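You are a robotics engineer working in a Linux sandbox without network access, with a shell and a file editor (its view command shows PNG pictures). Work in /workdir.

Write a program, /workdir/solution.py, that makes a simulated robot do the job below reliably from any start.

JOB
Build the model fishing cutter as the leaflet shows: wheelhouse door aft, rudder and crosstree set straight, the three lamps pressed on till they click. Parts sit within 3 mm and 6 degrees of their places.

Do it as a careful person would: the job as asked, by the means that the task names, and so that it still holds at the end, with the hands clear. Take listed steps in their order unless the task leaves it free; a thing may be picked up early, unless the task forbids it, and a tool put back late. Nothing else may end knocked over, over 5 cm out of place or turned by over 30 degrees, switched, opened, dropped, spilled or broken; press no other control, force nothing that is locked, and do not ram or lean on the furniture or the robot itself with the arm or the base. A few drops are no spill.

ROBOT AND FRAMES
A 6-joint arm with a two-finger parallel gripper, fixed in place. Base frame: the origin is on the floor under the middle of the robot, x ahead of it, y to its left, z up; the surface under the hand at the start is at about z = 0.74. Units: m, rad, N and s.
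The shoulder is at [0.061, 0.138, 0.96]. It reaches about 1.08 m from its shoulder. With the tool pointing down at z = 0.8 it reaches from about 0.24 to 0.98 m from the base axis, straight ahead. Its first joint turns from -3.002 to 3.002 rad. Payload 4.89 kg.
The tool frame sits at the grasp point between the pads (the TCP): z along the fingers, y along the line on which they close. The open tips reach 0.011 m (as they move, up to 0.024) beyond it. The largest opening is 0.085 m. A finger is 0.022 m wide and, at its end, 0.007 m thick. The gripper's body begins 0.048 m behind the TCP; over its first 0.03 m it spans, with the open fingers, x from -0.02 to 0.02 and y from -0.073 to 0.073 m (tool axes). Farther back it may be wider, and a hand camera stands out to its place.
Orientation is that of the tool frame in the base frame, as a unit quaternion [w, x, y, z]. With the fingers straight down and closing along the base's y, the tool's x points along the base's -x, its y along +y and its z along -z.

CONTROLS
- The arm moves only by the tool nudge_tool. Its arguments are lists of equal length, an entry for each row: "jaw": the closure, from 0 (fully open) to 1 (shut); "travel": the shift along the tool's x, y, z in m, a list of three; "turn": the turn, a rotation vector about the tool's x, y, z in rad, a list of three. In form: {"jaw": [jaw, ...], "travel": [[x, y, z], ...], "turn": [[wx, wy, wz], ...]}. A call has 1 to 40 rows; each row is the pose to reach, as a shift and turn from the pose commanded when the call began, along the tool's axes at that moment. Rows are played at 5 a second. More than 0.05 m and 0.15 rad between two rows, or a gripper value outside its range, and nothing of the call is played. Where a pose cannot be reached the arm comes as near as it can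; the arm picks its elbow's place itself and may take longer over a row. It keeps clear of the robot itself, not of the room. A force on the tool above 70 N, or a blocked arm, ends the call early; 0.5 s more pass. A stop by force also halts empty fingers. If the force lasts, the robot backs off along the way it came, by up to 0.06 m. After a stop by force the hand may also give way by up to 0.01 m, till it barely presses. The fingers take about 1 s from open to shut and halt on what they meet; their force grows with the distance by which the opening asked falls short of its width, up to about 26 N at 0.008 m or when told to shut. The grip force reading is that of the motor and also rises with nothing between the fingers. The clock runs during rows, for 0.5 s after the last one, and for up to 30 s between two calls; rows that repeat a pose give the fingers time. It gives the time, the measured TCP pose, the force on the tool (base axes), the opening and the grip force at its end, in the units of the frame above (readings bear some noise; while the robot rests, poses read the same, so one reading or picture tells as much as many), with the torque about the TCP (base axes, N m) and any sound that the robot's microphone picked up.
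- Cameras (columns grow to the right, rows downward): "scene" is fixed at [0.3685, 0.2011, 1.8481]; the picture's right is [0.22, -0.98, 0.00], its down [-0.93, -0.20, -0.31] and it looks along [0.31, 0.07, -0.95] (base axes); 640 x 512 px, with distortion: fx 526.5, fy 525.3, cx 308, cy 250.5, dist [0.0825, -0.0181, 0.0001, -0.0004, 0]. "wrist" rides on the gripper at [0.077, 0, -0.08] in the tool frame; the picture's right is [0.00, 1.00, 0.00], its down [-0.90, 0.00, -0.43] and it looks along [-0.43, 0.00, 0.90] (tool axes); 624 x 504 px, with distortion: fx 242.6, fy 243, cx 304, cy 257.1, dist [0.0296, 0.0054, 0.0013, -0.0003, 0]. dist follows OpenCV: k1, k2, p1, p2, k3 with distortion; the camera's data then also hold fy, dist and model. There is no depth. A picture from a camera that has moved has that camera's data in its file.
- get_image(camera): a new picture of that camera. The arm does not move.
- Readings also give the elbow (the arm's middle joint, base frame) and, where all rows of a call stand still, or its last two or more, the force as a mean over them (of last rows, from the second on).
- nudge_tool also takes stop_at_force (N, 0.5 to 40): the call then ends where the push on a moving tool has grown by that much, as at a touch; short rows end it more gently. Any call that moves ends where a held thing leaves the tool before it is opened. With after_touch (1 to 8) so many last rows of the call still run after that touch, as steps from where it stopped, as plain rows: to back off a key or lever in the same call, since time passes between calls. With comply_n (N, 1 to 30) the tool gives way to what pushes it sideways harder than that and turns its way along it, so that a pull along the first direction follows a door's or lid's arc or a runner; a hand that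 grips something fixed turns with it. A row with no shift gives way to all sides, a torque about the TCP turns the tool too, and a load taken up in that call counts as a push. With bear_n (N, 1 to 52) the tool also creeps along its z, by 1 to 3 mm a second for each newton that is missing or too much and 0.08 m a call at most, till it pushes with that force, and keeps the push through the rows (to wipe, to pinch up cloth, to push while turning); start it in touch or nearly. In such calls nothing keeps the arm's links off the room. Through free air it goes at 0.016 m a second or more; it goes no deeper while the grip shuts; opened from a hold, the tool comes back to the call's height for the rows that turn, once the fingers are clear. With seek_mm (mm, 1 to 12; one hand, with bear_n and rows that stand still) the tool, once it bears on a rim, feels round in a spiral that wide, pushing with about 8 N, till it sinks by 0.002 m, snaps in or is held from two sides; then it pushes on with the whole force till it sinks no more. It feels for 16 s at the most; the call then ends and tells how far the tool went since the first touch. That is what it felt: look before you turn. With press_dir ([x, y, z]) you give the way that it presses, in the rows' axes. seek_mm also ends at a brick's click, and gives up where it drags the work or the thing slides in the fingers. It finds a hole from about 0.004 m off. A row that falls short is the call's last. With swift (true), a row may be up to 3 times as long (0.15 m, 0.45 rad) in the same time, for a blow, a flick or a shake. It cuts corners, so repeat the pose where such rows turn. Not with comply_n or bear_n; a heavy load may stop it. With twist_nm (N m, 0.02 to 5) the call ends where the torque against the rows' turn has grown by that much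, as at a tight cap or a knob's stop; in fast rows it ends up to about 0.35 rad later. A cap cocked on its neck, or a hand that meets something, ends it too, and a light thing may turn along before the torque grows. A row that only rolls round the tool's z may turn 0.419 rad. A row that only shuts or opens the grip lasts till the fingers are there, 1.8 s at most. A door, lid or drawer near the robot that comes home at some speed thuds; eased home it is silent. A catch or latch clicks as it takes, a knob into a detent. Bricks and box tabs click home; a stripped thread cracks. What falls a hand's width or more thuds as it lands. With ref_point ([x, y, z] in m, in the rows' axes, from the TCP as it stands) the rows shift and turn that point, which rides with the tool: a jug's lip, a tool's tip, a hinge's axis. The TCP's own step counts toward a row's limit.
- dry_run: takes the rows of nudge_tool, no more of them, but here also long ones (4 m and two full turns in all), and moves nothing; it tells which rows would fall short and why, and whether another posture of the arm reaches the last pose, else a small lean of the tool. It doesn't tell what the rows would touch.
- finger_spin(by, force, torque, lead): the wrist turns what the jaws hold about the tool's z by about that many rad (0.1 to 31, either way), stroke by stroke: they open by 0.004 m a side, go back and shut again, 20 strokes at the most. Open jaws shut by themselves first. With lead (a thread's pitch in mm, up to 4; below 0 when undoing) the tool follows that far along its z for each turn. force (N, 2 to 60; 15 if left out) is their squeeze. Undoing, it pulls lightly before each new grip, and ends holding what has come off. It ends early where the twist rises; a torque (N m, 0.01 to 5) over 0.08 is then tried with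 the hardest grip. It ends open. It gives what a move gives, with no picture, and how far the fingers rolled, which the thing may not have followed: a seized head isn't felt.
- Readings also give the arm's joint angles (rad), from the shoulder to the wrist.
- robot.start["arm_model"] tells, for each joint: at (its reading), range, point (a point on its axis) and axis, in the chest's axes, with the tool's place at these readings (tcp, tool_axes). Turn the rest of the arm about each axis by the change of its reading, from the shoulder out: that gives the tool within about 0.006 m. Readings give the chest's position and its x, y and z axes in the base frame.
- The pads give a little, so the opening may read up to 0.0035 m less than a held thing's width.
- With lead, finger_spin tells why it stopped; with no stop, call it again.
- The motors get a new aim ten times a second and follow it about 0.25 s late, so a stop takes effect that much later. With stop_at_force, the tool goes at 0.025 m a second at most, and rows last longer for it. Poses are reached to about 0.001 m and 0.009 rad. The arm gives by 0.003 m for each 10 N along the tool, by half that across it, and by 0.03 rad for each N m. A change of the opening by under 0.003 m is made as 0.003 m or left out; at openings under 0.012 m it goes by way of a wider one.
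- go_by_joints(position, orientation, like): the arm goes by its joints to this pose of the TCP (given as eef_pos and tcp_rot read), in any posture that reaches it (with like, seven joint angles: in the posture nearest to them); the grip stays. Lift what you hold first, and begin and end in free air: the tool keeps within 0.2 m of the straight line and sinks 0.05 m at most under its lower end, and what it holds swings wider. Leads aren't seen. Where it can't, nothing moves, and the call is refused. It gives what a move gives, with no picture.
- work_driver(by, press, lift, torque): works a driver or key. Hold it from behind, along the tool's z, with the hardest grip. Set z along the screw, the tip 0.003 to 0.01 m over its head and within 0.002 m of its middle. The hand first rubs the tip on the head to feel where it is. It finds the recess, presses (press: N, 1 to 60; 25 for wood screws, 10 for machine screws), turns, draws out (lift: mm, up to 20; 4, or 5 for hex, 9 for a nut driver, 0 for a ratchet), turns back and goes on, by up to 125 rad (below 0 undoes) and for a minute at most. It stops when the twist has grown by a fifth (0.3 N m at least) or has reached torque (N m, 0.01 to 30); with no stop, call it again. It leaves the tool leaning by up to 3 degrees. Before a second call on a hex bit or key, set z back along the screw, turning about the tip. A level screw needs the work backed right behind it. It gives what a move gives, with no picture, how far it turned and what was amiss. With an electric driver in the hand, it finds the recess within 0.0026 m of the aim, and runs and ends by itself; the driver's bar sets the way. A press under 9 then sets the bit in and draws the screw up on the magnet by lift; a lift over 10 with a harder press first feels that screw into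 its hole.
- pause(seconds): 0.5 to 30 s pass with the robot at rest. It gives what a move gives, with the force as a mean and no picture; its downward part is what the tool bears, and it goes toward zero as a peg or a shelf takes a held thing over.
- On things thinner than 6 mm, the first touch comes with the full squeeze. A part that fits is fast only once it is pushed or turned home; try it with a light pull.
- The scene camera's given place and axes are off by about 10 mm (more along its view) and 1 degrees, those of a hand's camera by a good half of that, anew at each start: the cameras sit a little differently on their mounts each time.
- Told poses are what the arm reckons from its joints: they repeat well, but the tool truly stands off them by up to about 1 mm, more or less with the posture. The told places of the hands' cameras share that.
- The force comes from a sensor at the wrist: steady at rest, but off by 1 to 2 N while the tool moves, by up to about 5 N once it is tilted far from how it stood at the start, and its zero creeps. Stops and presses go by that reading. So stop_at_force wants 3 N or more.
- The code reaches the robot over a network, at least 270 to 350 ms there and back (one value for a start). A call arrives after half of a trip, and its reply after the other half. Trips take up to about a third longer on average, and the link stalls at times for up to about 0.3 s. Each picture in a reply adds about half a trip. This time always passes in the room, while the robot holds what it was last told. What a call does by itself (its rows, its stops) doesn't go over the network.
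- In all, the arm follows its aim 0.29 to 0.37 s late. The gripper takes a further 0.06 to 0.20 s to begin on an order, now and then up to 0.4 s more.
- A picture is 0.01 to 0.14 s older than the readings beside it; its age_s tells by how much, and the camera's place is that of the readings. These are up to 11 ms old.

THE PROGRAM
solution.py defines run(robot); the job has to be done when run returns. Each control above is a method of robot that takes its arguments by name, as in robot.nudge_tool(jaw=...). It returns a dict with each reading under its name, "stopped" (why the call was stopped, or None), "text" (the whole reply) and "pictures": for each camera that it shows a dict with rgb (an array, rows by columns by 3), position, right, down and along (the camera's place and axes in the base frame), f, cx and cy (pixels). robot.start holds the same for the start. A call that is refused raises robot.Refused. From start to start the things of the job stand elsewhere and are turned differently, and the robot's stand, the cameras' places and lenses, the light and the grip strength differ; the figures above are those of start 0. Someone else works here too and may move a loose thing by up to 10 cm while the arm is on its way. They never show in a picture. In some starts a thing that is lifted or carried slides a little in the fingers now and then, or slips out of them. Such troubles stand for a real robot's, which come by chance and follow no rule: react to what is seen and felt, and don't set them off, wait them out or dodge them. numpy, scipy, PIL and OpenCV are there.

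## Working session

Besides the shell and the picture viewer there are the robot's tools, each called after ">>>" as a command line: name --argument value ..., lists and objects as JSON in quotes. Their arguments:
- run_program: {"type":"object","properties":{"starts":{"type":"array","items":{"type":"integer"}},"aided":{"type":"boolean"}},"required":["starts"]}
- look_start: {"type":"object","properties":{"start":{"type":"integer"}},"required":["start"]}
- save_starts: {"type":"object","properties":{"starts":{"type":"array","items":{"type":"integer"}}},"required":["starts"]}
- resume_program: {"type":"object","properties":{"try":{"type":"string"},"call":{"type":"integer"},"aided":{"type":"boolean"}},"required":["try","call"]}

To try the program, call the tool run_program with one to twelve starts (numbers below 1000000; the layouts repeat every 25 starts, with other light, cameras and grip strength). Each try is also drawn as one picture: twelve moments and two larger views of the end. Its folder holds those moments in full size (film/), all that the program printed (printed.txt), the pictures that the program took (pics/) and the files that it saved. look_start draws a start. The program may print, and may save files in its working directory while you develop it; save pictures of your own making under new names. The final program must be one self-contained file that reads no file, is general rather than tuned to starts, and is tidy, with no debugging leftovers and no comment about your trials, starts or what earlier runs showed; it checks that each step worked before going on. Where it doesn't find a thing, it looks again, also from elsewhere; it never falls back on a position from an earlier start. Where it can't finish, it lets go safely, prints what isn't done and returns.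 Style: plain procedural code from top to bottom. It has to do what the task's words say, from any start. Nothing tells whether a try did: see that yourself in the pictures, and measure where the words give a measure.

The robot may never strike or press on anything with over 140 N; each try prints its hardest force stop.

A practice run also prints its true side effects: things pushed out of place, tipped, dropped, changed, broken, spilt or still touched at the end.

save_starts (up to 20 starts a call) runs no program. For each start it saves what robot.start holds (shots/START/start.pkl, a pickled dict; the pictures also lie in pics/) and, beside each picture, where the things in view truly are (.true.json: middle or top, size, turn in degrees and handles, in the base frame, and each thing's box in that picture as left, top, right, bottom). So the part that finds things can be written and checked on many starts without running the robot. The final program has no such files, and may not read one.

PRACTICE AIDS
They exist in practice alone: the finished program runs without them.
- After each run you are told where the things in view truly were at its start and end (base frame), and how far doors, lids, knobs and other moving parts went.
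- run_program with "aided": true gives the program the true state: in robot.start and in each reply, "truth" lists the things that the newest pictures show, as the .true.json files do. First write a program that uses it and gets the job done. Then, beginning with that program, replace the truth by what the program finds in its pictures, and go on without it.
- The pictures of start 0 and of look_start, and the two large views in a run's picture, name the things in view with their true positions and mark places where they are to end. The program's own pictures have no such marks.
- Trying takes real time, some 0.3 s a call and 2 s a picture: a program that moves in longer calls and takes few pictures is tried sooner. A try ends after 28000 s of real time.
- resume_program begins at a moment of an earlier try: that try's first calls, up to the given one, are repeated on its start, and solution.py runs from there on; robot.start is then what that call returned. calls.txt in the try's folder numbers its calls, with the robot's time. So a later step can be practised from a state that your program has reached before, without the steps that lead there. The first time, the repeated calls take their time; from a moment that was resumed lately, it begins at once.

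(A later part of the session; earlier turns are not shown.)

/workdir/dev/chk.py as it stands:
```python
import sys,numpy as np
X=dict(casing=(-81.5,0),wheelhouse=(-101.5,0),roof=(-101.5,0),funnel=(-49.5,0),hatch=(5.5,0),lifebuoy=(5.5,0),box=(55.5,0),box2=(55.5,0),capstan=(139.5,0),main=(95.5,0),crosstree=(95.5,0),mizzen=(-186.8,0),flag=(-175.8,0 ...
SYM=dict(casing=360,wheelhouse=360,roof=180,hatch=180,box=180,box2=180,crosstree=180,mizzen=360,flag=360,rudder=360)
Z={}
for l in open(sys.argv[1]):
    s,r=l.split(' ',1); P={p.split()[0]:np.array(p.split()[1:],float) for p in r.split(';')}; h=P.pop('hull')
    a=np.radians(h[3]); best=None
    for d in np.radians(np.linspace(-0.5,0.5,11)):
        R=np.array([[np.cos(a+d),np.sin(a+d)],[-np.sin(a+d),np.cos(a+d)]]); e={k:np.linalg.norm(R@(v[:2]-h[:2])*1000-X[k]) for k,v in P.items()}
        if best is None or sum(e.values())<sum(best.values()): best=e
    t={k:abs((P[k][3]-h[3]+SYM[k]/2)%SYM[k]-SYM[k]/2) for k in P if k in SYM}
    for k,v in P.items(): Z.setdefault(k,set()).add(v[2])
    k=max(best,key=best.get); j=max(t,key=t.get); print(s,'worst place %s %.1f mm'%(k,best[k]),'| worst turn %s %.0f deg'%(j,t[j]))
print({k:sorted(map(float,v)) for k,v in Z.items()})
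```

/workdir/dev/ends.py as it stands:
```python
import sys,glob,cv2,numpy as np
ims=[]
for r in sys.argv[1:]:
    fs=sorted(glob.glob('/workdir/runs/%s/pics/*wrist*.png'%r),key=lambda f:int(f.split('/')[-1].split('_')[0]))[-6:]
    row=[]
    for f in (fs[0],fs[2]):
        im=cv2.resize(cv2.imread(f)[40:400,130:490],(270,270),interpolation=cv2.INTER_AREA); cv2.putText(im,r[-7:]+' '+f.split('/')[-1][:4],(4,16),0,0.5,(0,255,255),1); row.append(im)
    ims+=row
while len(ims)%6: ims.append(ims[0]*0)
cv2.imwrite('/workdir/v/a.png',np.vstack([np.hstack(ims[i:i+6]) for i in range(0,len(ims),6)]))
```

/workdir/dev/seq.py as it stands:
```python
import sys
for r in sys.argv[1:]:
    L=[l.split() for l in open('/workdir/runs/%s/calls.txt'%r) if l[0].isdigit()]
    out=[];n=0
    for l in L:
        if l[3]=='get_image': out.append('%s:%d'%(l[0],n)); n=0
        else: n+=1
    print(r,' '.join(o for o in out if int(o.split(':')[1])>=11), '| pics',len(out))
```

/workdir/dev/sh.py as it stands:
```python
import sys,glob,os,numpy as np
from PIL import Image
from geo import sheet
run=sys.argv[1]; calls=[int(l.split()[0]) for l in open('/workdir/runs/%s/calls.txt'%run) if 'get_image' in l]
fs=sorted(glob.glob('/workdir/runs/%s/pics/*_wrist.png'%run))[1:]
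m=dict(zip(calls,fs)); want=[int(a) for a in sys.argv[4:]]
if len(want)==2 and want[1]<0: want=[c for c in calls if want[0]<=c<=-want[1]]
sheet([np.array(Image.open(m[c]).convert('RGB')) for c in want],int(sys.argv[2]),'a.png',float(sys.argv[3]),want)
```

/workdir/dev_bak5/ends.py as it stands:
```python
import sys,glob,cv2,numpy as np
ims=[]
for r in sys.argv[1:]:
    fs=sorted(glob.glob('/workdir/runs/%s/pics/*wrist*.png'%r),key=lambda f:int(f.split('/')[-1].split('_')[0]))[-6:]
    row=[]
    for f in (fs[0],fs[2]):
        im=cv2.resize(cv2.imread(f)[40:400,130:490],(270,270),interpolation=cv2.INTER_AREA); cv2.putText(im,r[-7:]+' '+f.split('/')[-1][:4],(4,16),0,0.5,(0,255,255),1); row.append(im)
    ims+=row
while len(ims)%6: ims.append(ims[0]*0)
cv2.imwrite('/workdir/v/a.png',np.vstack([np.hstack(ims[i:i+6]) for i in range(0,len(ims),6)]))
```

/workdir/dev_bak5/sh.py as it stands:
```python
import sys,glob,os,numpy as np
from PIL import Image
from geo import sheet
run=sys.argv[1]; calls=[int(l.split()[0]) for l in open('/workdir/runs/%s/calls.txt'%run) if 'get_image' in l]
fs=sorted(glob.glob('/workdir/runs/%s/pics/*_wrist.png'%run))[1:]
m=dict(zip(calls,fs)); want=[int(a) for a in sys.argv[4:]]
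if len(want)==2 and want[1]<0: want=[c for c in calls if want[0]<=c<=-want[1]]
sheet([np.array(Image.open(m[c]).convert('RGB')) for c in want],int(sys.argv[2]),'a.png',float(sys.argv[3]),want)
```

>>> run_program --starts '[105,106,108,110,112,114,115,116,117,119,121,122]'

```text
start 105: the program ran to its end; ended at 2195 s after 734 calls; force stops 0; side effects: none; picture: runs/037_start105/film.png
truly, at the start (base frame, m): cutter hull middle [0.432, -0.659, 0.821], turned -133.0 degrees; engine casing middle [0.233, -0.848, 0.76], turned -147.0 degrees; wheelhouse middle [0.202, -0.661, 0.76], turned -117.0 degrees; wheelhouse roof middle [0.038, -0.872, 0.744], turned -118.0 degrees; funnel middle [0.422, -0.424, 0.764], turned -59.0 degrees; fish hatch middle [0.439, -0.822, 0.755], turned -76.0 degrees; lifebuoy middle [0.294, -0.621, 0.745], turned 167.0 degrees; fish box middle [0.393, -0.481, 0.751], turned -166.0 degrees; fish box middle [0.096, -0.796, 0.751], turned 61.0 degrees; capstan middle [0.134, -0.609, 0.752], turned 41.0 degrees; main mast middle [0.744, -0.458, 0.822], turned -123.0 degrees; crosstree middle [-0.009, -0.758, 0.744], turned 71.0 degrees; mizzen mast middle [0.716, -0.398, 0.82], turned -123.0 degrees; danish flag middle [0.661, -0.38, 0.782], turned -123.0 degrees; rudder middle [0.614, -0.348, 0.792], turned -123.0 degrees; red side lamp middle [0.384, -0.33, 0.747], turned -144.0 degrees
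truly, at the end (base frame, m): cutter hull middle [0.427, -0.649, 0.821], turned -138.0 degrees; engine casing middle [0.487, -0.595, 0.842], turned -138.0 degrees; wheelhouse middle [0.502, -0.582, 0.862], turned -138.0 degrees; wheelhouse roof middle [0.501, -0.582, 0.886], turned -138.0 degrees; funnel middle [0.463, -0.616, 0.866], turned -99.0 degrees; fish hatch middle [0.423, -0.654, 0.842], turned -138.0 degrees; lifebuoy middle [0.423, -0.655, 0.848], turned 147.0 degrees; fish box middle [0.385, -0.687, 0.835], turned 43.0 degrees; fish box middle [0.385, -0.687, 0.853], turned 43.0 degrees; capstan middle [0.324, -0.744, 0.834], turned 52.0 degrees; main mast middle [0.356, -0.714, 0.892], turned -152.0 degrees; crosstree middle [0.356, -0.713, 0.931], turned 42.0 degrees; mizzen mast middle [0.566, -0.523, 0.89], turned -138.0 degrees; danish flag middle [0.557, -0.531, 0.957], turned -136.0 degrees; rudder middle [0.585, -0.506, 0.798], turned -138.0 degrees; red side lamp middle [0.512, -0.593, 0.904], turned 101.0 degrees
The cutter is built.

start 106: the program ran to its end; ended at 1177 s after 379 calls; force stops 0; side effects: none; picture: runs/037_start106/film.png
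truly, at the start (base frame, m): cutter hull middle [0.396, -0.691, 0.821], turned -139.0 degrees; engine casing middle [0.243, -0.977, 0.76], turned 132.0 degrees; wheelhouse middle [0.055, -0.708, 0.76], turned -54.0 degrees; wheelhouse roof middle [0.106, -0.916, 0.744], turned 146.0 degrees; funnel middle [0.215, -0.689, 0.764], turned -147.0 degrees; fish hatch middle [0.127, -0.785, 0.755], turned 29.0 degrees; lifebuoy middle [0.306, -0.553, 0.745], turned 131.0 degrees; fish box middle [0.459, -0.799, 0.751], turned 64.0 degrees; fish box middle [0.038, -1.001, 0.751], turned 33.0 degrees; capstan middle [0.371, -0.908, 0.752], turned 31.0 degrees; main mast middle [0.668, -0.541, 0.822], turned -128.0 degrees; crosstree middle [-0.033, -0.825, 0.744], turned -123.0 degrees; mizzen mast middle [0.644, -0.479, 0.82], turned -128.0 degrees; danish flag middle [0.591, -0.457, 0.782], turned -128.0 degrees; rudder middle [0.547, -0.42, 0.792], turned -128.0 degrees; red side lamp middle [0.515, -0.778, 0.747], turned -7.0 degrees
truly, at the end (base frame, m): cutter hull middle [0.396, -0.691, 0.821], turned -139.0 degrees; engine casing middle [0.457, -0.638, 0.842], turned -140.0 degrees; wheelhouse middle [0.472, -0.625, 0.862], turned -139.0 degrees; wheelhouse roof middle [0.471, -0.625, 0.886], turned -139.0 degrees; funnel middle [0.432, -0.659, 0.866], turned -177.0 degrees; fish hatch middle [0.391, -0.695, 0.842], turned 41.0 degrees; lifebuoy middle [0.391, -0.695, 0.848], turned 115.0 degrees; fish box middle [0.353, -0.728, 0.835], turned 41.0 degrees; fish box middle [0.354, -0.728, 0.853], turned 41.0 degrees; capstan middle [0.29, -0.784, 0.834], turned 125.0 degrees; main mast middle [0.323, -0.755, 0.892], turned -154.0 degrees; crosstree middle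 [0.323, -0.754, 0.931], turned -139.0 degrees; mizzen mast middle [0.537, -0.568, 0.89], turned -139.0 degrees; danish flag middle [0.529, -0.576, 0.956], turned -140.0 degrees; green side lamp middle [0.461, -0.613, 0.904], turned 72.0 degrees; masthead lamp middle [0.323, -0.755, 0.963], turned -78.0 degrees
The cutter is built.

start 108: the program ran to its end; ended at 1383 s after 418 calls; force stops 0; side effects: none; picture: runs/037_start108/film.png
truly, at the start (base frame, m): cutter hull middle [0.457, -0.638, 0.821], turned 43.0 degrees; engine casing middle [0.292, -0.88, 0.76], turned -146.0 degrees; wheelhouse middle [-0.014, -0.876, 0.76], turned 158.0 degrees; wheelhouse roof middle [0.22, -0.622, 0.744], turned 150.0 degrees; funnel middle [0.685, -0.552, 0.764], turned 18.0 degrees; fish hatch middle [0.19, -0.841, 0.755], turned 90.0 degrees; lifebuoy middle [0.445, -0.309, 0.745], turned -120.0 degrees; fish box middle [0.135, -0.785, 0.751], turned 133.0 degrees; fish box middle [0.449, -0.829, 0.751], turned -103.0 degrees; capstan middle [0.488, -0.365, 0.752], turned -53.0 degrees; main mast middle [0.739, -0.472, 0.822], turned -158.0 degrees; crosstree middle [0.169, -0.731, 0.744], turned -143.0 degrees; mizzen mast middle [0.749, -0.406, 0.82], turned -158.0 degrees; danish flag middle [0.714, -0.36, 0.782], turned -158.0 degrees; rudder middle [0.694, -0.306, 0.792], turned -158.0 degrees; red side lamp middle [0.212, -0.54, 0.747], turned 160.0 degrees
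truly, at the end (base frame, m): cutter hull middle [0.457, -0.638, 0.821], turned 43.0 degrees; engine casing middle [0.398, -0.692, 0.842], turned 43.0 degrees; wheelhouse middle [0.382, -0.706, 0.862], turned 43.0 degrees; wheelhouse roof middle [0.383, -0.705, 0.886], turned 43.0 degrees; funnel middle [0.422, -0.67, 0.866], turned -38.0 degrees; fish hatch middle [0.461, -0.634, 0.842], turned 43.0 degrees; lifebuoy middle [0.461, -0.634, 0.848], turned -139.0 degrees; fish box middle [0.499, -0.6, 0.853], turned -138.0 degrees; fish box middle [0.499, -0.6, 0.835], turned 42.0 degrees; capstan middle [0.56, -0.542, 0.834], turned -97.0 degrees; main mast middle [0.528, -0.572, 0.892], turned 178.0 degrees; crosstree middle [0.528, -0.572, 0.931], turned -137.0 degrees; mizzen mast middle [0.319, -0.765, 0.89], turned 43.0 degrees; danish flag middle [0.328, -0.758, 0.957], turned 43.0 degrees; rudder middle [0.3, -0.782, 0.798], turned 42.0 degrees; red side lamp middle [0.372, -0.694, 0.904], turned -107.0 degrees
The cutter is built.

start 110: the program ran to its end; ended at 1262 s after 414 calls; force stops 0; side effects: none; picture: runs/037_start110/film.png
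truly, at the start (base frame, m): cutter hull middle [0.408, -0.691, 0.821], turned -137.0 degrees; engine casing middle [0.245, -0.987, 0.76], turned -15.0 degrees; wheelhouse middle [0.409, -0.869, 0.76], turned -143.0 degrees; wheelhouse roof middle [0.14, -0.918, 0.744], turned -82.0 degrees; funnel middle [0.277, -0.611, 0.764], turned -121.0 degrees; fish hatch middle [0.167, -0.605, 0.755], turned 162.0 degrees; lifebuoy middle [0.175, -0.797, 0.745], turned 62.0 degrees; fish box middle [0.341, -0.479, 0.751], turned -149.0 degrees; fish box middle [0.065, -0.839, 0.751], turned -46.0 degrees; capstan middle [0.359, -0.366, 0.752], turned -118.0 degrees; main mast middle [0.787, -0.527, 0.822], turned -150.0 degrees; crosstree middle [0.084, -0.753, 0.744], turned -130.0 degrees; mizzen mast middle [0.788, -0.461, 0.82], turned -150.0 degrees; danish flag middle [0.747, -0.42, 0.782], turned -150.0 degrees; rudder middle [0.72, -0.37, 0.792], turned -150.0 degrees; red side lamp middle [0.553, -0.434, 0.747], turned -147.0 degrees
truly, at the end (base frame, m): cutter hull middle [0.408, -0.691, 0.821], turned -137.0 degrees; engine casing middle [0.467, -0.636, 0.842], turned -137.0 degrees; wheelhouse middle [0.481, -0.622, 0.862], turned -138.0 degrees; wheelhouse roof middle [0.483, -0.622, 0.886], turned -137.0 degrees; funnel middle [0.443, -0.657, 0.866], turned -149.0 degrees; fish hatch middle [0.404, -0.695, 0.842], turned 43.0 degrees; lifebuoy middle [0.404, -0.694, 0.848], turned 51.0 degrees; fish box middle [0.368, -0.729, 0.835], turned -137.0 degrees; fish box middle [0.368, -0.729, 0.853], turned -137.0 degrees; capstan middle [0.306, -0.787, 0.834], turned -146.0 degrees; main mast middle [0.338, -0.756, 0.892], turned 178.0 degrees; crosstree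 middle [0.338, -0.756, 0.931], turned -137.0 degrees; mizzen mast middle [0.545, -0.563, 0.89], turned -137.0 degrees; danish flag middle [0.537, -0.57, 0.956], turned -136.0 degrees; rudder middle [0.564, -0.546, 0.798], turned -138.0 degrees; red side lamp middle [0.493, -0.634, 0.904], turned 104.0 degrees
The cutter is built.

start 112: the program ran to its end; ended at 1253 s after 401 calls; force stops 0; side effects: none; picture: runs/037_start112/film.png
truly, at the start (base frame, m): cutter hull middle [0.753, -0.639, 0.821], turned -51.0 degrees; engine casing middle [0.405, -0.899, 0.76], turned -156.0 degrees; wheelhouse middle [0.44, -0.562, 0.76], turned 68.0 degrees; wheelhouse roof middle [0.3, -0.712, 0.744], turned -51.0 degrees; funnel middle [0.389, -0.661, 0.764], turned 151.0 degrees; fish hatch middle [0.54, -0.686, 0.755], turned -41.0 degrees; lifebuoy middle [0.633, -0.697, 0.745], turned -148.0 degrees; fish box middle [0.247, -0.605, 0.751], turned -170.0 degrees; fish box middle [0.365, -0.594, 0.751], turned -162.0 degrees; capstan middle [0.419, -0.446, 0.752], turned 52.0 degrees; main mast middle [0.852, -0.391, 0.822], turned -135.0 degrees; crosstree middle [0.217, -0.786, 0.744], turned 70.0 degrees; mizzen mast middle [0.836, -0.326, 0.82], turned -135.0 degrees; danish flag middle [0.786, -0.297, 0.782], turned -135.0 degrees; rudder middle [0.747, -0.255, 0.792], turned -135.0 degrees; red side lamp middle [0.493, -0.37, 0.747], turned 59.0 degrees
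truly, at the end (base frame, m): cutter hull middle [0.618, -0.487, 0.821], turned -43.0 degrees; engine casing middle [0.56, -0.432, 0.842], turned -43.0 degrees; wheelhouse middle [0.545, -0.419, 0.862], turned -43.0 degrees; wheelhouse roof middle [0.546, -0.418, 0.886], turned -43.0 degrees; funnel middle [0.583, -0.455, 0.866], turned 178.0 degrees; fish hatch middle [0.623, -0.491, 0.842], turned -43.0 degrees; lifebuoy middle [0.624, -0.492, 0.848], turned -134.0 degrees; fish box middle [0.661, -0.526, 0.853], turned -43.0 degrees; fish box middle [0.66, -0.525, 0.835], turned -43.0 degrees; capstan middle [0.721, -0.583, 0.834], turned 46.0 degrees; main mast middle [0.689, -0.553, 0.892], turned -149.0 degrees; crosstree middle [0.689, -0.553, 0.931], turned 137.0 degrees; mizzen mast middle [0.482, -0.359, 0.89], turned -43.0 degrees; danish flag middle [0.49, -0.366, 0.956], turned -45.0 degrees; rudder middle [0.463, -0.341, 0.798], turned -44.0 degrees; red side lamp middle [0.556, -0.406, 0.904], turned 11.0 degrees
The cutter is built.

start 114: the program ran to its end; ended at 1574 s after 486 calls; force stops 0; side effects: none; picture: runs/037_start114/film.png
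truly, at the start (base frame, m): cutter hull middle [0.562, -0.654, 0.821], turned -135.0 degrees; engine casing middle [0.372, -0.923, 0.76], turned 68.0 degrees; wheelhouse middle [0.349, -0.812, 0.76], turned -165.0 degrees; wheelhouse roof middle [0.242, -0.868, 0.744], turned 83.0 degrees; funnel middle [0.672, -0.437, 0.764], turned 168.0 degrees; fish hatch middle [0.487, -0.441, 0.755], turned 58.0 degrees; lifebuoy middle [0.544, -0.808, 0.745], turned 132.0 degrees; fish box middle [0.397, -0.55, 0.751], turned 105.0 degrees; fish box middle [0.364, -0.654, 0.751], turned 110.0 degrees; capstan middle [0.5, -0.566, 0.752], turned -130.0 degrees; main mast middle [0.841, -0.458, 0.822], turned -133.0 degrees; crosstree middle [0.274, -0.658, 0.744], turned -163.0 degrees; mizzen mast middle [0.823, -0.394, 0.82], turned -133.0 degrees; danish flag middle [0.771, -0.367, 0.782], turned -133.0 degrees; rudder middle [0.731, -0.327, 0.792], turned -133.0 degrees; red side lamp middle [0.784, -0.66, 0.747], turned 120.0 degrees
truly, at the end (base frame, m): cutter hull middle [0.549, -0.592, 0.821], turned -150.0 degrees; engine casing middle [0.618, -0.552, 0.842], turned -150.0 degrees; wheelhouse middle [0.636, -0.542, 0.862], turned -150.0 degrees; wheelhouse roof middle [0.636, -0.542, 0.886], turned 30.0 degrees; funnel middle [0.591, -0.569, 0.866], turned 84.0 degrees; fish hatch middle [0.544, -0.595, 0.842], turned 30.0 degrees; lifebuoy middle [0.545, -0.595, 0.848], turned 165.0 degrees; fish box middle [0.501, -0.621, 0.835], turned 30.0 degrees; fish box middle [0.502, -0.621, 0.853], turned 30.0 degrees; capstan middle [0.428, -0.664, 0.834], turned -172.0 degrees; main mast middle [0.466, -0.641, 0.892], turned -177.0 degrees; crosstree middle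 [0.466, -0.641, 0.931], turned -149.0 degrees; mizzen mast middle [0.711, -0.497, 0.89], turned -150.0 degrees; danish flag middle [0.701, -0.503, 0.956], turned -151.0 degrees; rudder middle [0.732, -0.484, 0.798], turned -148.0 degrees; red side lamp middle [0.644, -0.555, 0.904], turned -118.0 degrees
The cutter is built.

start 115: the program ran to its end; ended at 1397 s after 453 calls; force stops 0; side effects: none; picture: runs/037_start115/film.png
truly, at the start (base frame, m): cutter hull middle [0.52, -0.595, 0.821], turned 47.0 degrees; engine casing middle [0.206, -0.93, 0.76], turned 124.0 degrees; wheelhouse middle [0.304, -0.778, 0.76], turned 86.0 degrees; wheelhouse roof middle [0.339, -0.582, 0.744], turned -180.0 degrees; funnel middle [0.289, -0.702, 0.764], turned -100.0 degrees; fish hatch middle [0.175, -0.771, 0.755], turned -150.0 degrees; lifebuoy middle [0.365, -0.861, 0.745], turned 161.0 degrees; fish box middle [0.251, -0.557, 0.751], turned 127.0 degrees; fish box middle [0.47, -0.482, 0.751], turned 159.0 degrees; capstan middle [0.52, -0.746, 0.752], turned -64.0 degrees; main mast middle [0.779, -0.397, 0.822], turned -118.0 degrees; crosstree middle [0.084, -0.843, 0.744], turned -150.0 degrees; mizzen mast middle [0.745, -0.34, 0.82], turned -118.0 degrees; danish flag middle [0.689, -0.327, 0.782], turned -118.0 degrees; rudder middle [0.639, -0.298, 0.792], turned -118.0 degrees; red side lamp middle [0.538, -0.337, 0.747], turned -100.0 degrees
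truly, at the end (base frame, m): cutter hull middle [0.52, -0.595, 0.821], turned 47.0 degrees; engine casing middle [0.465, -0.653, 0.842], turned 48.0 degrees; wheelhouse middle [0.451, -0.669, 0.862], turned 48.0 degrees; wheelhouse roof middle [0.452, -0.669, 0.886], turned -133.0 degrees; funnel middle [0.486, -0.629, 0.866], turned -125.0 degrees; fish hatch middle [0.525, -0.59, 0.842], turned -133.0 degrees; lifebuoy middle [0.525, -0.591, 0.848], turned 136.0 degrees; fish box middle [0.558, -0.554, 0.853], turned 47.0 degrees; fish box middle [0.558, -0.554, 0.835], turned -133.0 degrees; capstan middle [0.615, -0.492, 0.834], turned 52.0 degrees; main mast middle [0.585, -0.524, 0.892], turned -133.0 degrees; crosstree middle [0.586, -0.524, 0.931], turned -133.0 degrees; mizzen mast middle [0.393, -0.733, 0.89], turned 47.0 degrees; danish flag middle [0.4, -0.724, 0.957], turned 48.0 degrees; rudder middle [0.376, -0.752, 0.798], turned 48.0 degrees; red side lamp middle [0.44, -0.658, 0.904], turned -10.0 degrees
The cutter is built.

start 116: the program ran to its end; ended at 1316 s after 420 calls; force stops 0; side effects: none; picture: runs/037_start116/film.png
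truly, at the start (base frame, m): cutter hull middle [0.538, -0.556, 0.821], turned -138.0 degrees; engine casing middle [0.481, -0.79, 0.76], turned -142.0 degrees; wheelhouse middle [0.347, -0.846, 0.76], turned 140.0 degrees; wheelhouse roof middle [0.177, -0.664, 0.744], turned -158.0 degrees; funnel middle [0.571, -0.328, 0.764], turned -55.0 degrees; fish hatch middle [0.367, -0.952, 0.755], turned -39.0 degrees; lifebuoy middle [0.771, -0.617, 0.745], turned -27.0 degrees; fish box middle [0.245, -0.584, 0.751], turned -179.0 degrees; fish box middle [0.625, -0.687, 0.751], turned -134.0 degrees; capstan middle [0.704, -0.372, 0.752], turned -10.0 degrees; main mast middle [0.897, -0.406, 0.822], turned -136.0 degrees; crosstree middle [0.247, -0.944, 0.744], turned 160.0 degrees; mizzen mast middle [0.881, -0.341, 0.82], turned -136.0 degrees; danish flag middle [0.832, -0.312, 0.782], turned -136.0 degrees; rudder middle [0.793, -0.269, 0.792], turned -136.0 degrees; red side lamp middle [0.632, -0.631, 0.747], turned -154.0 degrees
truly, at the end (base frame, m): cutter hull middle [0.504, -0.529, 0.821], turned -129.0 degrees; engine casing middle [0.555, -0.466, 0.842], turned -129.0 degrees; wheelhouse middle [0.568, -0.451, 0.862], turned -129.0 degrees; wheelhouse roof middle [0.568, -0.451, 0.886], turned -129.0 degrees; funnel middle [0.535, -0.491, 0.866], turned -98.0 degrees; fish hatch middle [0.5, -0.534, 0.842], turned 51.0 degrees; lifebuoy middle [0.499, -0.533, 0.848], turned -24.0 degrees; fish box middle [0.471, -0.572, 0.853], turned -129.0 degrees; fish box middle [0.47, -0.572, 0.835], turned -129.0 degrees; capstan middle [0.417, -0.638, 0.834], turned -26.0 degrees; main mast middle [0.444, -0.604, 0.892], turned -158.0 degrees; crosstree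 middle [0.444, -0.604, 0.931], turned -128.0 degrees; mizzen mast middle [0.622, -0.383, 0.89], turned -129.0 degrees; danish flag middle [0.615, -0.391, 0.957], turned -129.0 degrees; green side lamp middle [0.555, -0.44, 0.904], turned 112.0 degrees; masthead lamp middle [0.444, -0.604, 0.963], turned 139.0 degrees
The cutter is built.

start 117: the program ran to its end; ended at 1279 s after 415 calls; force stops 0; side effects: none; picture: runs/037_start117/film.png
truly, at the start (base frame, m): cutter hull middle [0.491, -0.654, 0.821], turned -135.0 degrees; engine casing middle [0.365, -0.935, 0.76], turned -167.0 degrees; wheelhouse middle [0.312, -0.827, 0.76], turned -21.0 degrees; wheelhouse roof middle [0.244, -0.889, 0.744], turned -34.0 degrees; funnel middle [0.297, -0.619, 0.764], turned -107.0 degrees; fish hatch middle [0.25, -0.711, 0.755], turned 2.0 degrees; lifebuoy middle [0.159, -0.647, 0.745], turned 7.0 degrees; fish box middle [0.186, -0.784, 0.751], turned 129.0 degrees; fish box middle [0.476, -0.519, 0.751], turned 9.0 degrees; capstan middle [0.645, -0.706, 0.752], turned -72.0 degrees; main mast middle [0.714, -0.43, 0.822], turned -150.0 degrees; crosstree middle [0.144, -0.73, 0.744], turned -9.0 degrees; mizzen mast middle [0.715, -0.363, 0.82], turned -150.0 degrees; danish flag middle [0.674, -0.322, 0.782], turned -150.0 degrees; rudder middle [0.647, -0.272, 0.792], turned -150.0 degrees; red side lamp middle [0.389, -0.619, 0.747], turned 119.0 degrees
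truly, at the end (base frame, m): cutter hull middle [0.491, -0.654, 0.821], turned -135.0 degrees; engine casing middle [0.548, -0.596, 0.842], turned -135.0 degrees; wheelhouse middle [0.563, -0.583, 0.862], turned -135.0 degrees; wheelhouse roof middle [0.562, -0.583, 0.886], turned -135.0 degrees; funnel middle [0.526, -0.619, 0.866], turned -126.0 degrees; fish hatch middle [0.487, -0.658, 0.842], turned -135.0 degrees; lifebuoy middle [0.486, -0.659, 0.848], turned 34.0 degrees; fish box middle [0.451, -0.695, 0.853], turned 45.0 degrees; fish box middle [0.451, -0.695, 0.835], turned 45.0 degrees; capstan middle [0.392, -0.753, 0.834], turned -68.0 degrees; main mast middle [0.423, -0.723, 0.892], turned -179.0 degrees; crosstree middle [0.423, -0.723, 0.931], turned -135.0 degrees; mizzen mast middle [0.624, -0.522, 0.89], turned -135.0 degrees; danish flag middle [0.617, -0.531, 0.957], turned -134.0 degrees; rudder middle [0.642, -0.504, 0.798], turned -136.0 degrees; green side lamp middle [0.551, -0.572, 0.904], turned -130.0 degrees
The cutter is built.

start 119: the program ran to its end; ended at 1269 s after 401 calls; force stops 0; side effects: none; picture: runs/037_start119/film.png
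truly, at the start (base frame, m): cutter hull middle [0.628, -0.607, 0.821], turned -135.0 degrees; engine casing middle [0.268, -0.803, 0.76], turned -47.0 degrees; wheelhouse middle [0.699, -0.701, 0.76], turned 125.0 degrees; wheelhouse roof middle [0.269, -0.982, 0.744], turned -6.0 degrees; funnel middle [0.451, -0.42, 0.764], turned 56.0 degrees; fish hatch middle [0.176, -0.928, 0.755], turned -42.0 degrees; lifebuoy middle [0.499, -0.384, 0.745], turned -45.0 degrees; fish box middle [0.377, -0.572, 0.751], turned 114.0 degrees; fish box middle [0.403, -0.806, 0.751], turned 178.0 degrees; capstan middle [0.231, -0.647, 0.752], turned 111.0 degrees; main mast middle [0.85, -0.407, 0.822], turned -124.0 degrees; crosstree middle [0.171, -0.75, 0.744], turned -85.0 degrees; mizzen mast middle [0.822, -0.348, 0.82], turned -124.0 degrees; danish flag middle [0.767, -0.329, 0.782], turned -124.0 degrees; rudder middle [0.72, -0.296, 0.792], turned -124.0 degrees; red side lamp middle [0.279, -0.712, 0.747], turned 73.0 degrees
truly, at the end (base frame, m): cutter hull middle [0.599, -0.578, 0.821], turned -136.0 degrees; engine casing middle [0.658, -0.522, 0.842], turned -136.0 degrees; wheelhouse middle [0.671, -0.509, 0.862], turned -137.0 degrees; wheelhouse roof middle [0.671, -0.508, 0.886], turned 44.0 degrees; funnel middle [0.635, -0.544, 0.866], turned 8.0 degrees; fish hatch middle [0.595, -0.583, 0.842], turned 44.0 degrees; lifebuoy middle [0.596, -0.582, 0.848], turned -62.0 degrees; fish box middle [0.559, -0.618, 0.835], turned 44.0 degrees; fish box middle [0.559, -0.618, 0.853], turned -136.0 degrees; capstan middle [0.499, -0.676, 0.834], turned 123.0 degrees; main mast middle [0.53, -0.646, 0.892], turned -175.0 degrees; crosstree middle [0.529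, -0.646, 0.931], turned -135.0 degrees; rudder middle [0.752, -0.431, 0.798], turned -138.0 degrees; red side lamp middle [0.682, -0.52, 0.904], turned -143.0 degrees; masthead lamp middle [0.53, -0.646, 0.963], turned -144.0 degrees
The cutter is built.

start 121: the program ran to its end; ended at 1149 s after 368 calls; force stops 0; side effects: none; picture: runs/037_start121/film.png
truly, at the start (base frame, m): cutter hull middle [0.527, -0.616, 0.821], turned -134.0 degrees; engine casing middle [0.675, -0.743, 0.76], turned -68.0 degrees; wheelhouse middle [0.284, -0.843, 0.76], turned 0.0 degrees; wheelhouse roof middle [0.482, -0.866, 0.744], turned 148.0 degrees; funnel middle [0.535, -0.395, 0.764], turned 77.0 degrees; fish hatch middle [0.155, -0.906, 0.755], turned 10.0 degrees; lifebuoy middle [0.426, -0.436, 0.745], turned 65.0 degrees; fish box middle [0.481, -0.505, 0.751], turned -78.0 degrees; fish box middle [0.333, -0.549, 0.751], turned 122.0 degrees; capstan middle [0.572, -0.814, 0.752], turned -39.0 degrees; main mast middle [0.852, -0.49, 0.822], turned -122.0 degrees; crosstree middle [0.236, -0.703, 0.744], turned -44.0 degrees; mizzen mast middle [0.822, -0.431, 0.82], turned -122.0 degrees; danish flag middle [0.766, -0.414, 0.782], turned -122.0 degrees; rudder middle [0.719, -0.382, 0.792], turned -122.0 degrees; red side lamp middle [0.708, -0.618, 0.747], turned 138.0 degrees
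truly, at the end (base frame, m): cutter hull middle [0.527, -0.616, 0.821], turned -134.0 degrees; engine casing middle [0.584, -0.558, 0.842], turned -134.0 degrees; wheelhouse middle [0.598, -0.544, 0.862], turned -134.0 degrees; wheelhouse roof middle [0.598, -0.545, 0.886], turned 46.0 degrees; funnel middle [0.562, -0.581, 0.866], turned 10.0 degrees; fish hatch middle [0.522, -0.62, 0.842], turned 46.0 degrees; lifebuoy middle [0.523, -0.619, 0.848], turned 52.0 degrees; fish box middle [0.488, -0.657, 0.835], turned -135.0 degrees; fish box middle [0.488, -0.657, 0.853], turned 45.0 degrees; capstan middle [0.428, -0.716, 0.834], turned 72.0 degrees; main mast middle [0.459, -0.685, 0.892], turned -149.0 degrees; crosstree middle [0.459, -0.685, 0.931], turned -134.0 degrees; rudder middle [0.676, -0.464, 0.798], turned -134.0 degrees; green side lamp middle [0.586, -0.533, 0.904], turned 103.0 degrees; masthead lamp middle [0.459, -0.685, 0.963], turned 19.0 degrees
The cutter is built.

start 122: the program ran to its end; ended at 1764 s after 614 calls; force stops 0; side effects: none; picture: runs/037_start122/film.png
truly, at the start (base frame, m): cutter hull middle [0.689, -0.236, 0.821], turned -135.0 degrees; engine casing middle [0.487, -0.451, 0.76], turned -75.0 degrees; wheelhouse middle [0.47, -0.131, 0.76], turned -69.0 degrees; wheelhouse roof middle [0.444, -0.293, 0.744], turned 138.0 degrees; funnel middle [0.823, 0.005, 0.764], turned 105.0 degrees; fish hatch middle [0.553, -0.175, 0.755], turned -9.0 degrees; lifebuoy middle [0.924, -0.136, 0.745], turned -28.0 degrees; fish box middle [0.4, -0.225, 0.751], turned -96.0 degrees; fish box middle [0.474, -0.599, 0.751], turned -53.0 degrees; capstan middle [0.711, -0.349, 0.752],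 turned 88.0 degrees; main mast middle [0.946, 0.08, 0.822], turned -126.0 degrees; crosstree middle [0.363, -0.358, 0.744], turned -60.0 degrees; mizzen mast middle [0.92, 0.141, 0.82], turned -126.0 degrees; danish flag middle [0.866, 0.162, 0.782], turned -126.0 degrees; rudder middle [0.821, 0.197, 0.792], turned -126.0 degrees; red side lamp middle [1.064, -0.152, 0.747], turned 105.0 degrees
truly, at the end (base frame, m): cutter hull middle [0.689, -0.236, 0.821], turned -135.0 degrees; engine casing middle [0.746, -0.179, 0.842], turned -135.0 degrees; wheelhouse middle [0.761, -0.165, 0.862], turned -135.0 degrees; wheelhouse roof middle [0.761, -0.165, 0.886], turned -135.0 degrees; funnel middle [0.723, -0.201, 0.866], turned 126.0 degrees; fish hatch middle [0.684, -0.24, 0.842], turned 45.0 degrees; lifebuoy middle [0.685, -0.24, 0.848], turned 16.0 degrees; fish box middle [0.649, -0.276, 0.853], turned -135.0 degrees; fish box middle [0.649, -0.276, 0.835], turned 45.0 degrees; capstan middle [0.59, -0.335, 0.834], turned 90.0 degrees; main mast middle [0.621, -0.304, 0.892], turned -177.0 degrees; crosstree middle [0.622, -0.304, 0.931], turned 45.0 degrees; mizzen mast middle [0.82, -0.102, 0.89], turned -135.0 degrees; danish flag middle [0.812, -0.109, 0.957], turned -136.0 degrees; rudder middle [0.84, -0.085, 0.798], turned -136.0 degrees; red side lamp middle [0.771, -0.176, 0.904], turned 166.0 degrees
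The cutter is built.
```

```bash
cd /workdir/dev; cat > ends37.txt <<'E'
105 hull .427 -.649 .821 -138;casing .487 -.595 .842 -138;wheelhouse .502 -.582 .862 -138;roof .501 -.582 .886 -138;funnel .463 -.616 .866 -99;hatch .423 -.654 .842 -138;lifebuoy .423 -.655 .848 147;box .385 -.687 .835 43;box2 .385 -.687 .853 43;capstan .324 -.744 .834 52;main .356 -.714 .892 -152;crosstree .356 -.713 .931 42;mizzen .566 -.523 .89 -138;flag .557 -.531 .957 -136;rudder .585 -.506 .798 -138;red .512 -.593 .904 101
106 hull .396 -.691 .821 -139;casing .457 -.638 .842 -140;wheelhouse .472 -.625 .862 -139;roof .471 -.625 .886 -139;funnel .432 -.659 .866 -177;hatch .391 -.695 .842 41;lifebuoy .391 -.695 .848 115;box .353 -.728 .835 41;box2 .354 -.728 .853 41;capstan .29 -.784 .834 125;main .323 -.755 .892 -154;crosstree .323 -.754 .931 -139;mizzen .537 -.568 .89 -139;flag .529 -.576 .956 -140;green .461 -.613 .904 72;yellow .323 -.755 .963 -78
108 hull .457 -.638 .821 43;casing .398 -.692 .842 43;wheelhouse .382 -.706 .862 43;roof .383 -.705 .886 43;funnel .422 -.67 .866 -38;hatch .461 -.634 .842 43;lifebuoy .461 -.634 .848 -139;box2 .499 -.6 .853 -138;box .499 -.6 .835 42;capstan .56 -.542 .834 -97;main .528 -.572 .892 178;crosstree .528 -.572 .931 -137;mizzen .319 -.765 .89 43;flag .328 -.758 .957 43;rudder .3 -.782 .798 42;red .372 -.694 .904 -107
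110 hull .408 -.691 .821 -137;casing .467 -.636 .842 -137;wheelhouse .481 -.622 .862 -138;roof .483 -.622 .886 -137;funnel .443 -.657 .866 -149;hatch .404 -.695 .842 43;lifebuoy .404 -.694 .848 51;box .368 -.729 .835 -137;box2 .368 -.729 .853 -137;capstan .306 -.787 .834 -146;main .338 -.756 .892 178;crosstree .338 -.756 .931 -137;mizzen .545 -.563 .89 -137;flag .537 -.57 .956 -136;rudder .564 -.546 .798 -138;red .493 -.634 .904 104
112 hull .618 -.487 .821 -43;casing .56 -.432 .842 -43;wheelhouse .545 -.419 .862 -43;roof .546 -.418 .886 -43;funnel .583 -.455 .866 178;hatch .623 -.491 .842 -43;lifebuoy .624 -.492 .848 -134;box2 .661 -.526 .853 -43;box .66 -.525 .835 -43;capstan .721 -.583 .834 46;main .689 -.553 .892 -149;crosstree .689 -.553 .931 137;mizzen .482 -.359 .89 -43;flag .49 -.366 .956 -45;rudder .463 -.341 .798 -44;red .556 -.406 .904 11
114 hull .549 -.592 .821 -150;casing .618 -.552 .842 -150;wheelhouse .636 -.542 .862 -150;roof .636 -.542 .886 30;funnel .591 -.569 .866 84;hatch .544 -.595 .842 30;lifebuoy .545 -.595 .848 165;box .501 -.621 .835 30;box2 .502 -.621 .853 30;capstan .428 -.664 .834 -172;main .466 -.641 .892 -177;crosstree .466 -.641 .931 -149;mizzen .711 -.497 .89 -150;flag .701 -.503 .956 -151;rudder .732 -.484 .798 -148;red .644 -.555 .904 -118
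115 hull .52 -.595 .821 47;casing .465 -.653 .842 48;wheelhouse .451 -.669 .862 48;roof .452 -.669 .886 -133;funnel .486 -.629 .866 -125;hatch .525 -.59 .842 -133;lifebuoy .525 -.591 .848 136;box2 .558 -.554 .853 47;box .558 -.554 .835 -133;capstan .615 -.492 .834 52;main .585 -.524 .892 -133;crosstree .586 -.524 .931 -133;mizzen .393 -.733 .89 47;flag .4 -.724 .957 48;rudder .376 -.752 .798 48;red .44 -.658 .904 -10
116 hull .504 -.529 .821 -129;casing .555 -.466 .842 -129;wheelhouse .568 -.451 .862 -129;roof .568 -.451 .886 -129;funnel .535 -.491 .866 -98;hatch .5 -.534 .842 51;lifebuoy .499 -.533 .848 -24;box2 .471 -.572 .853 -129;box .47 -.572 .835 -129;capstan .417 -.638 .834 -26;main .444 -.604 .892 -158;crosstree .444 -.604 .931 -128;mizzen .622 -.383 .89 -129;flag .615 -.391 .957 -129;green .555 -.44 .904 112;yellow .444 -.604 .963 139
117 hull .491 -.654 .821 -135;casing .548 -.596 .842 -135;wheelhouse .563 -.583 .862 -135;roof .562 -.583 .886 -135;funnel .526 -.619 .866 -126;hatch .487 -.658 .842 -135;lifebuoy .486 -.659 .848 34;box2 .451 -.695 .853 45;box .451 -.695 .835 45;capstan .392 -.753 .834 -68;main .423 -.723 .892 -179;crosstree .423 -.723 .931 -135;mizzen .624 -.522 .89 -135;flag .617 -.531 .957 -134;rudder .642 -.504 .798 -136;green .551 -.572 .904 -130
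119 hull .599 -.578 .821 -136;casing .658 -.522 .842 -136;wheelhouse .671 -.509 .862 -137;roof .671 -.508 .886 44;funnel .635 -.544 .866 8;hatch .595 -.583 .842 44;lifebuoy .596 -.582 .848 -62;box .559 -.618 .835 44;box2 .559 -.618 .853 -136;capstan .499 -.676 .834 123;main .53 -.646 .892 -175;crosstree .529 -.646 .931 -135;rudder .752 -.431 .798 -138;red .682 -.52 .904 -143;yellow .53 -.646 .963 -144
121 hull .527 -.616 .821 -134;casing .584 -.558 .842 -134;wheelhouse .598 -.544 .862 -134;roof .598 -.545 .886 46;funnel .562 -.581 .866 10;hatch .522 -.62 .842 46;lifebuoy .523 -.619 .848 52;box .488 -.657 .835 -135;box2 .488 -.657 .853 45;capstan .428 -.716 .834 72;main .459 -.685 .892 -149;crosstree .459 -.685 .931 -134;rudder .676 -.464 .798 -134;green .586 -.533 .904 103;yellow .459 -.685 .963 19
122 hull .689 -.236 .821 -135;casing .746 -.179 .842 -135;wheelhouse .761 -.165 .862 -135;roof .761 -.165 .886 -135;funnel .723 -.201 .866 126;hatch .684 -.24 .842 45;lifebuoy .685 -.24 .848 16;box2 .649 -.276 .853 -135;box .649 -.276 .835 45;capstan .59 -.335 .834 90;main .621 -.304 .892 -177;crosstree .622 -.304 .931 45;mizzen .82 -.102 .89 -135;flag .812 -.109 .957 -136;rudder .84 -.085 .798 -136;red .771 -.176 .904 166
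E
sed -i 's/X=dict(/X=dict(yellow=(95.5,0),/' chk.py; python chk.py ends37.txt; python seq.py $(cd ../runs; ls -d 037_*); python ends.py $(cd ../runs; ls -d 037_*); cp ../v/a.png ../v/b.png; python sh.py 037_start105 14 0.27 200 -734
```

```text
105 worst place lifebuoy 2.3 mm | worst turn flag 2 deg
106 worst place roof 1.7 mm | worst turn casing 1 deg
108 worst place funnel 2.1 mm | worst turn box2 1 deg
110 worst place wheelhouse 1.4 mm | worst turn wheelhouse 1 deg
112 worst place box2 2.8 mm | worst turn flag 2 deg
114 worst place funnel 2.2 mm | worst turn rudder 2 deg
115 worst place funnel 2.4 mm | worst turn casing 1 deg
116 worst place box2 1.8 mm | worst turn crosstree 1 deg
117 worst place box2 2.0 mm | worst turn flag 1 deg
119 worst place crosstree 2.1 mm | worst turn rudder 2 deg
121 worst place box 1.4 mm | worst turn box 1 deg
122 worst place flag 2.7 mm | worst turn flag 1 deg
{'casing': [0.842], 'wheelhouse': [0.862], 'roof': [0.886], 'funnel': [0.866], 'hatch': [0.842], 'lifebuoy': [0.848], 'box': [0.835], 'box2': [0.853], 'capstan': [0.834], 'main': [0.892], 'crosstree': [0.931], 'mizzen': [0.89], 'flag': [0.956, 0.957], 'rudder': [0.798], 'red': [0.904], 'green': [0.904], 'yellow': [0.963]}
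037_start105 70:11 356:43 400:43 445:44 489:43 533:43 582:48 | pics 118
037_start106  | pics 89
037_start108  | pics 107
037_start110 317:28 | pics 97
037_start112  | pics 96
037_start114 365:34 | pics 117
037_start115 311:43 | pics 106
037_start116  | pics 103
037_start117  | pics 104
037_start119  | pics 107
037_start121  | pics 87
037_start122 350:40 391:40 433:41 474:40 502:27 553:15 | pics 108
```

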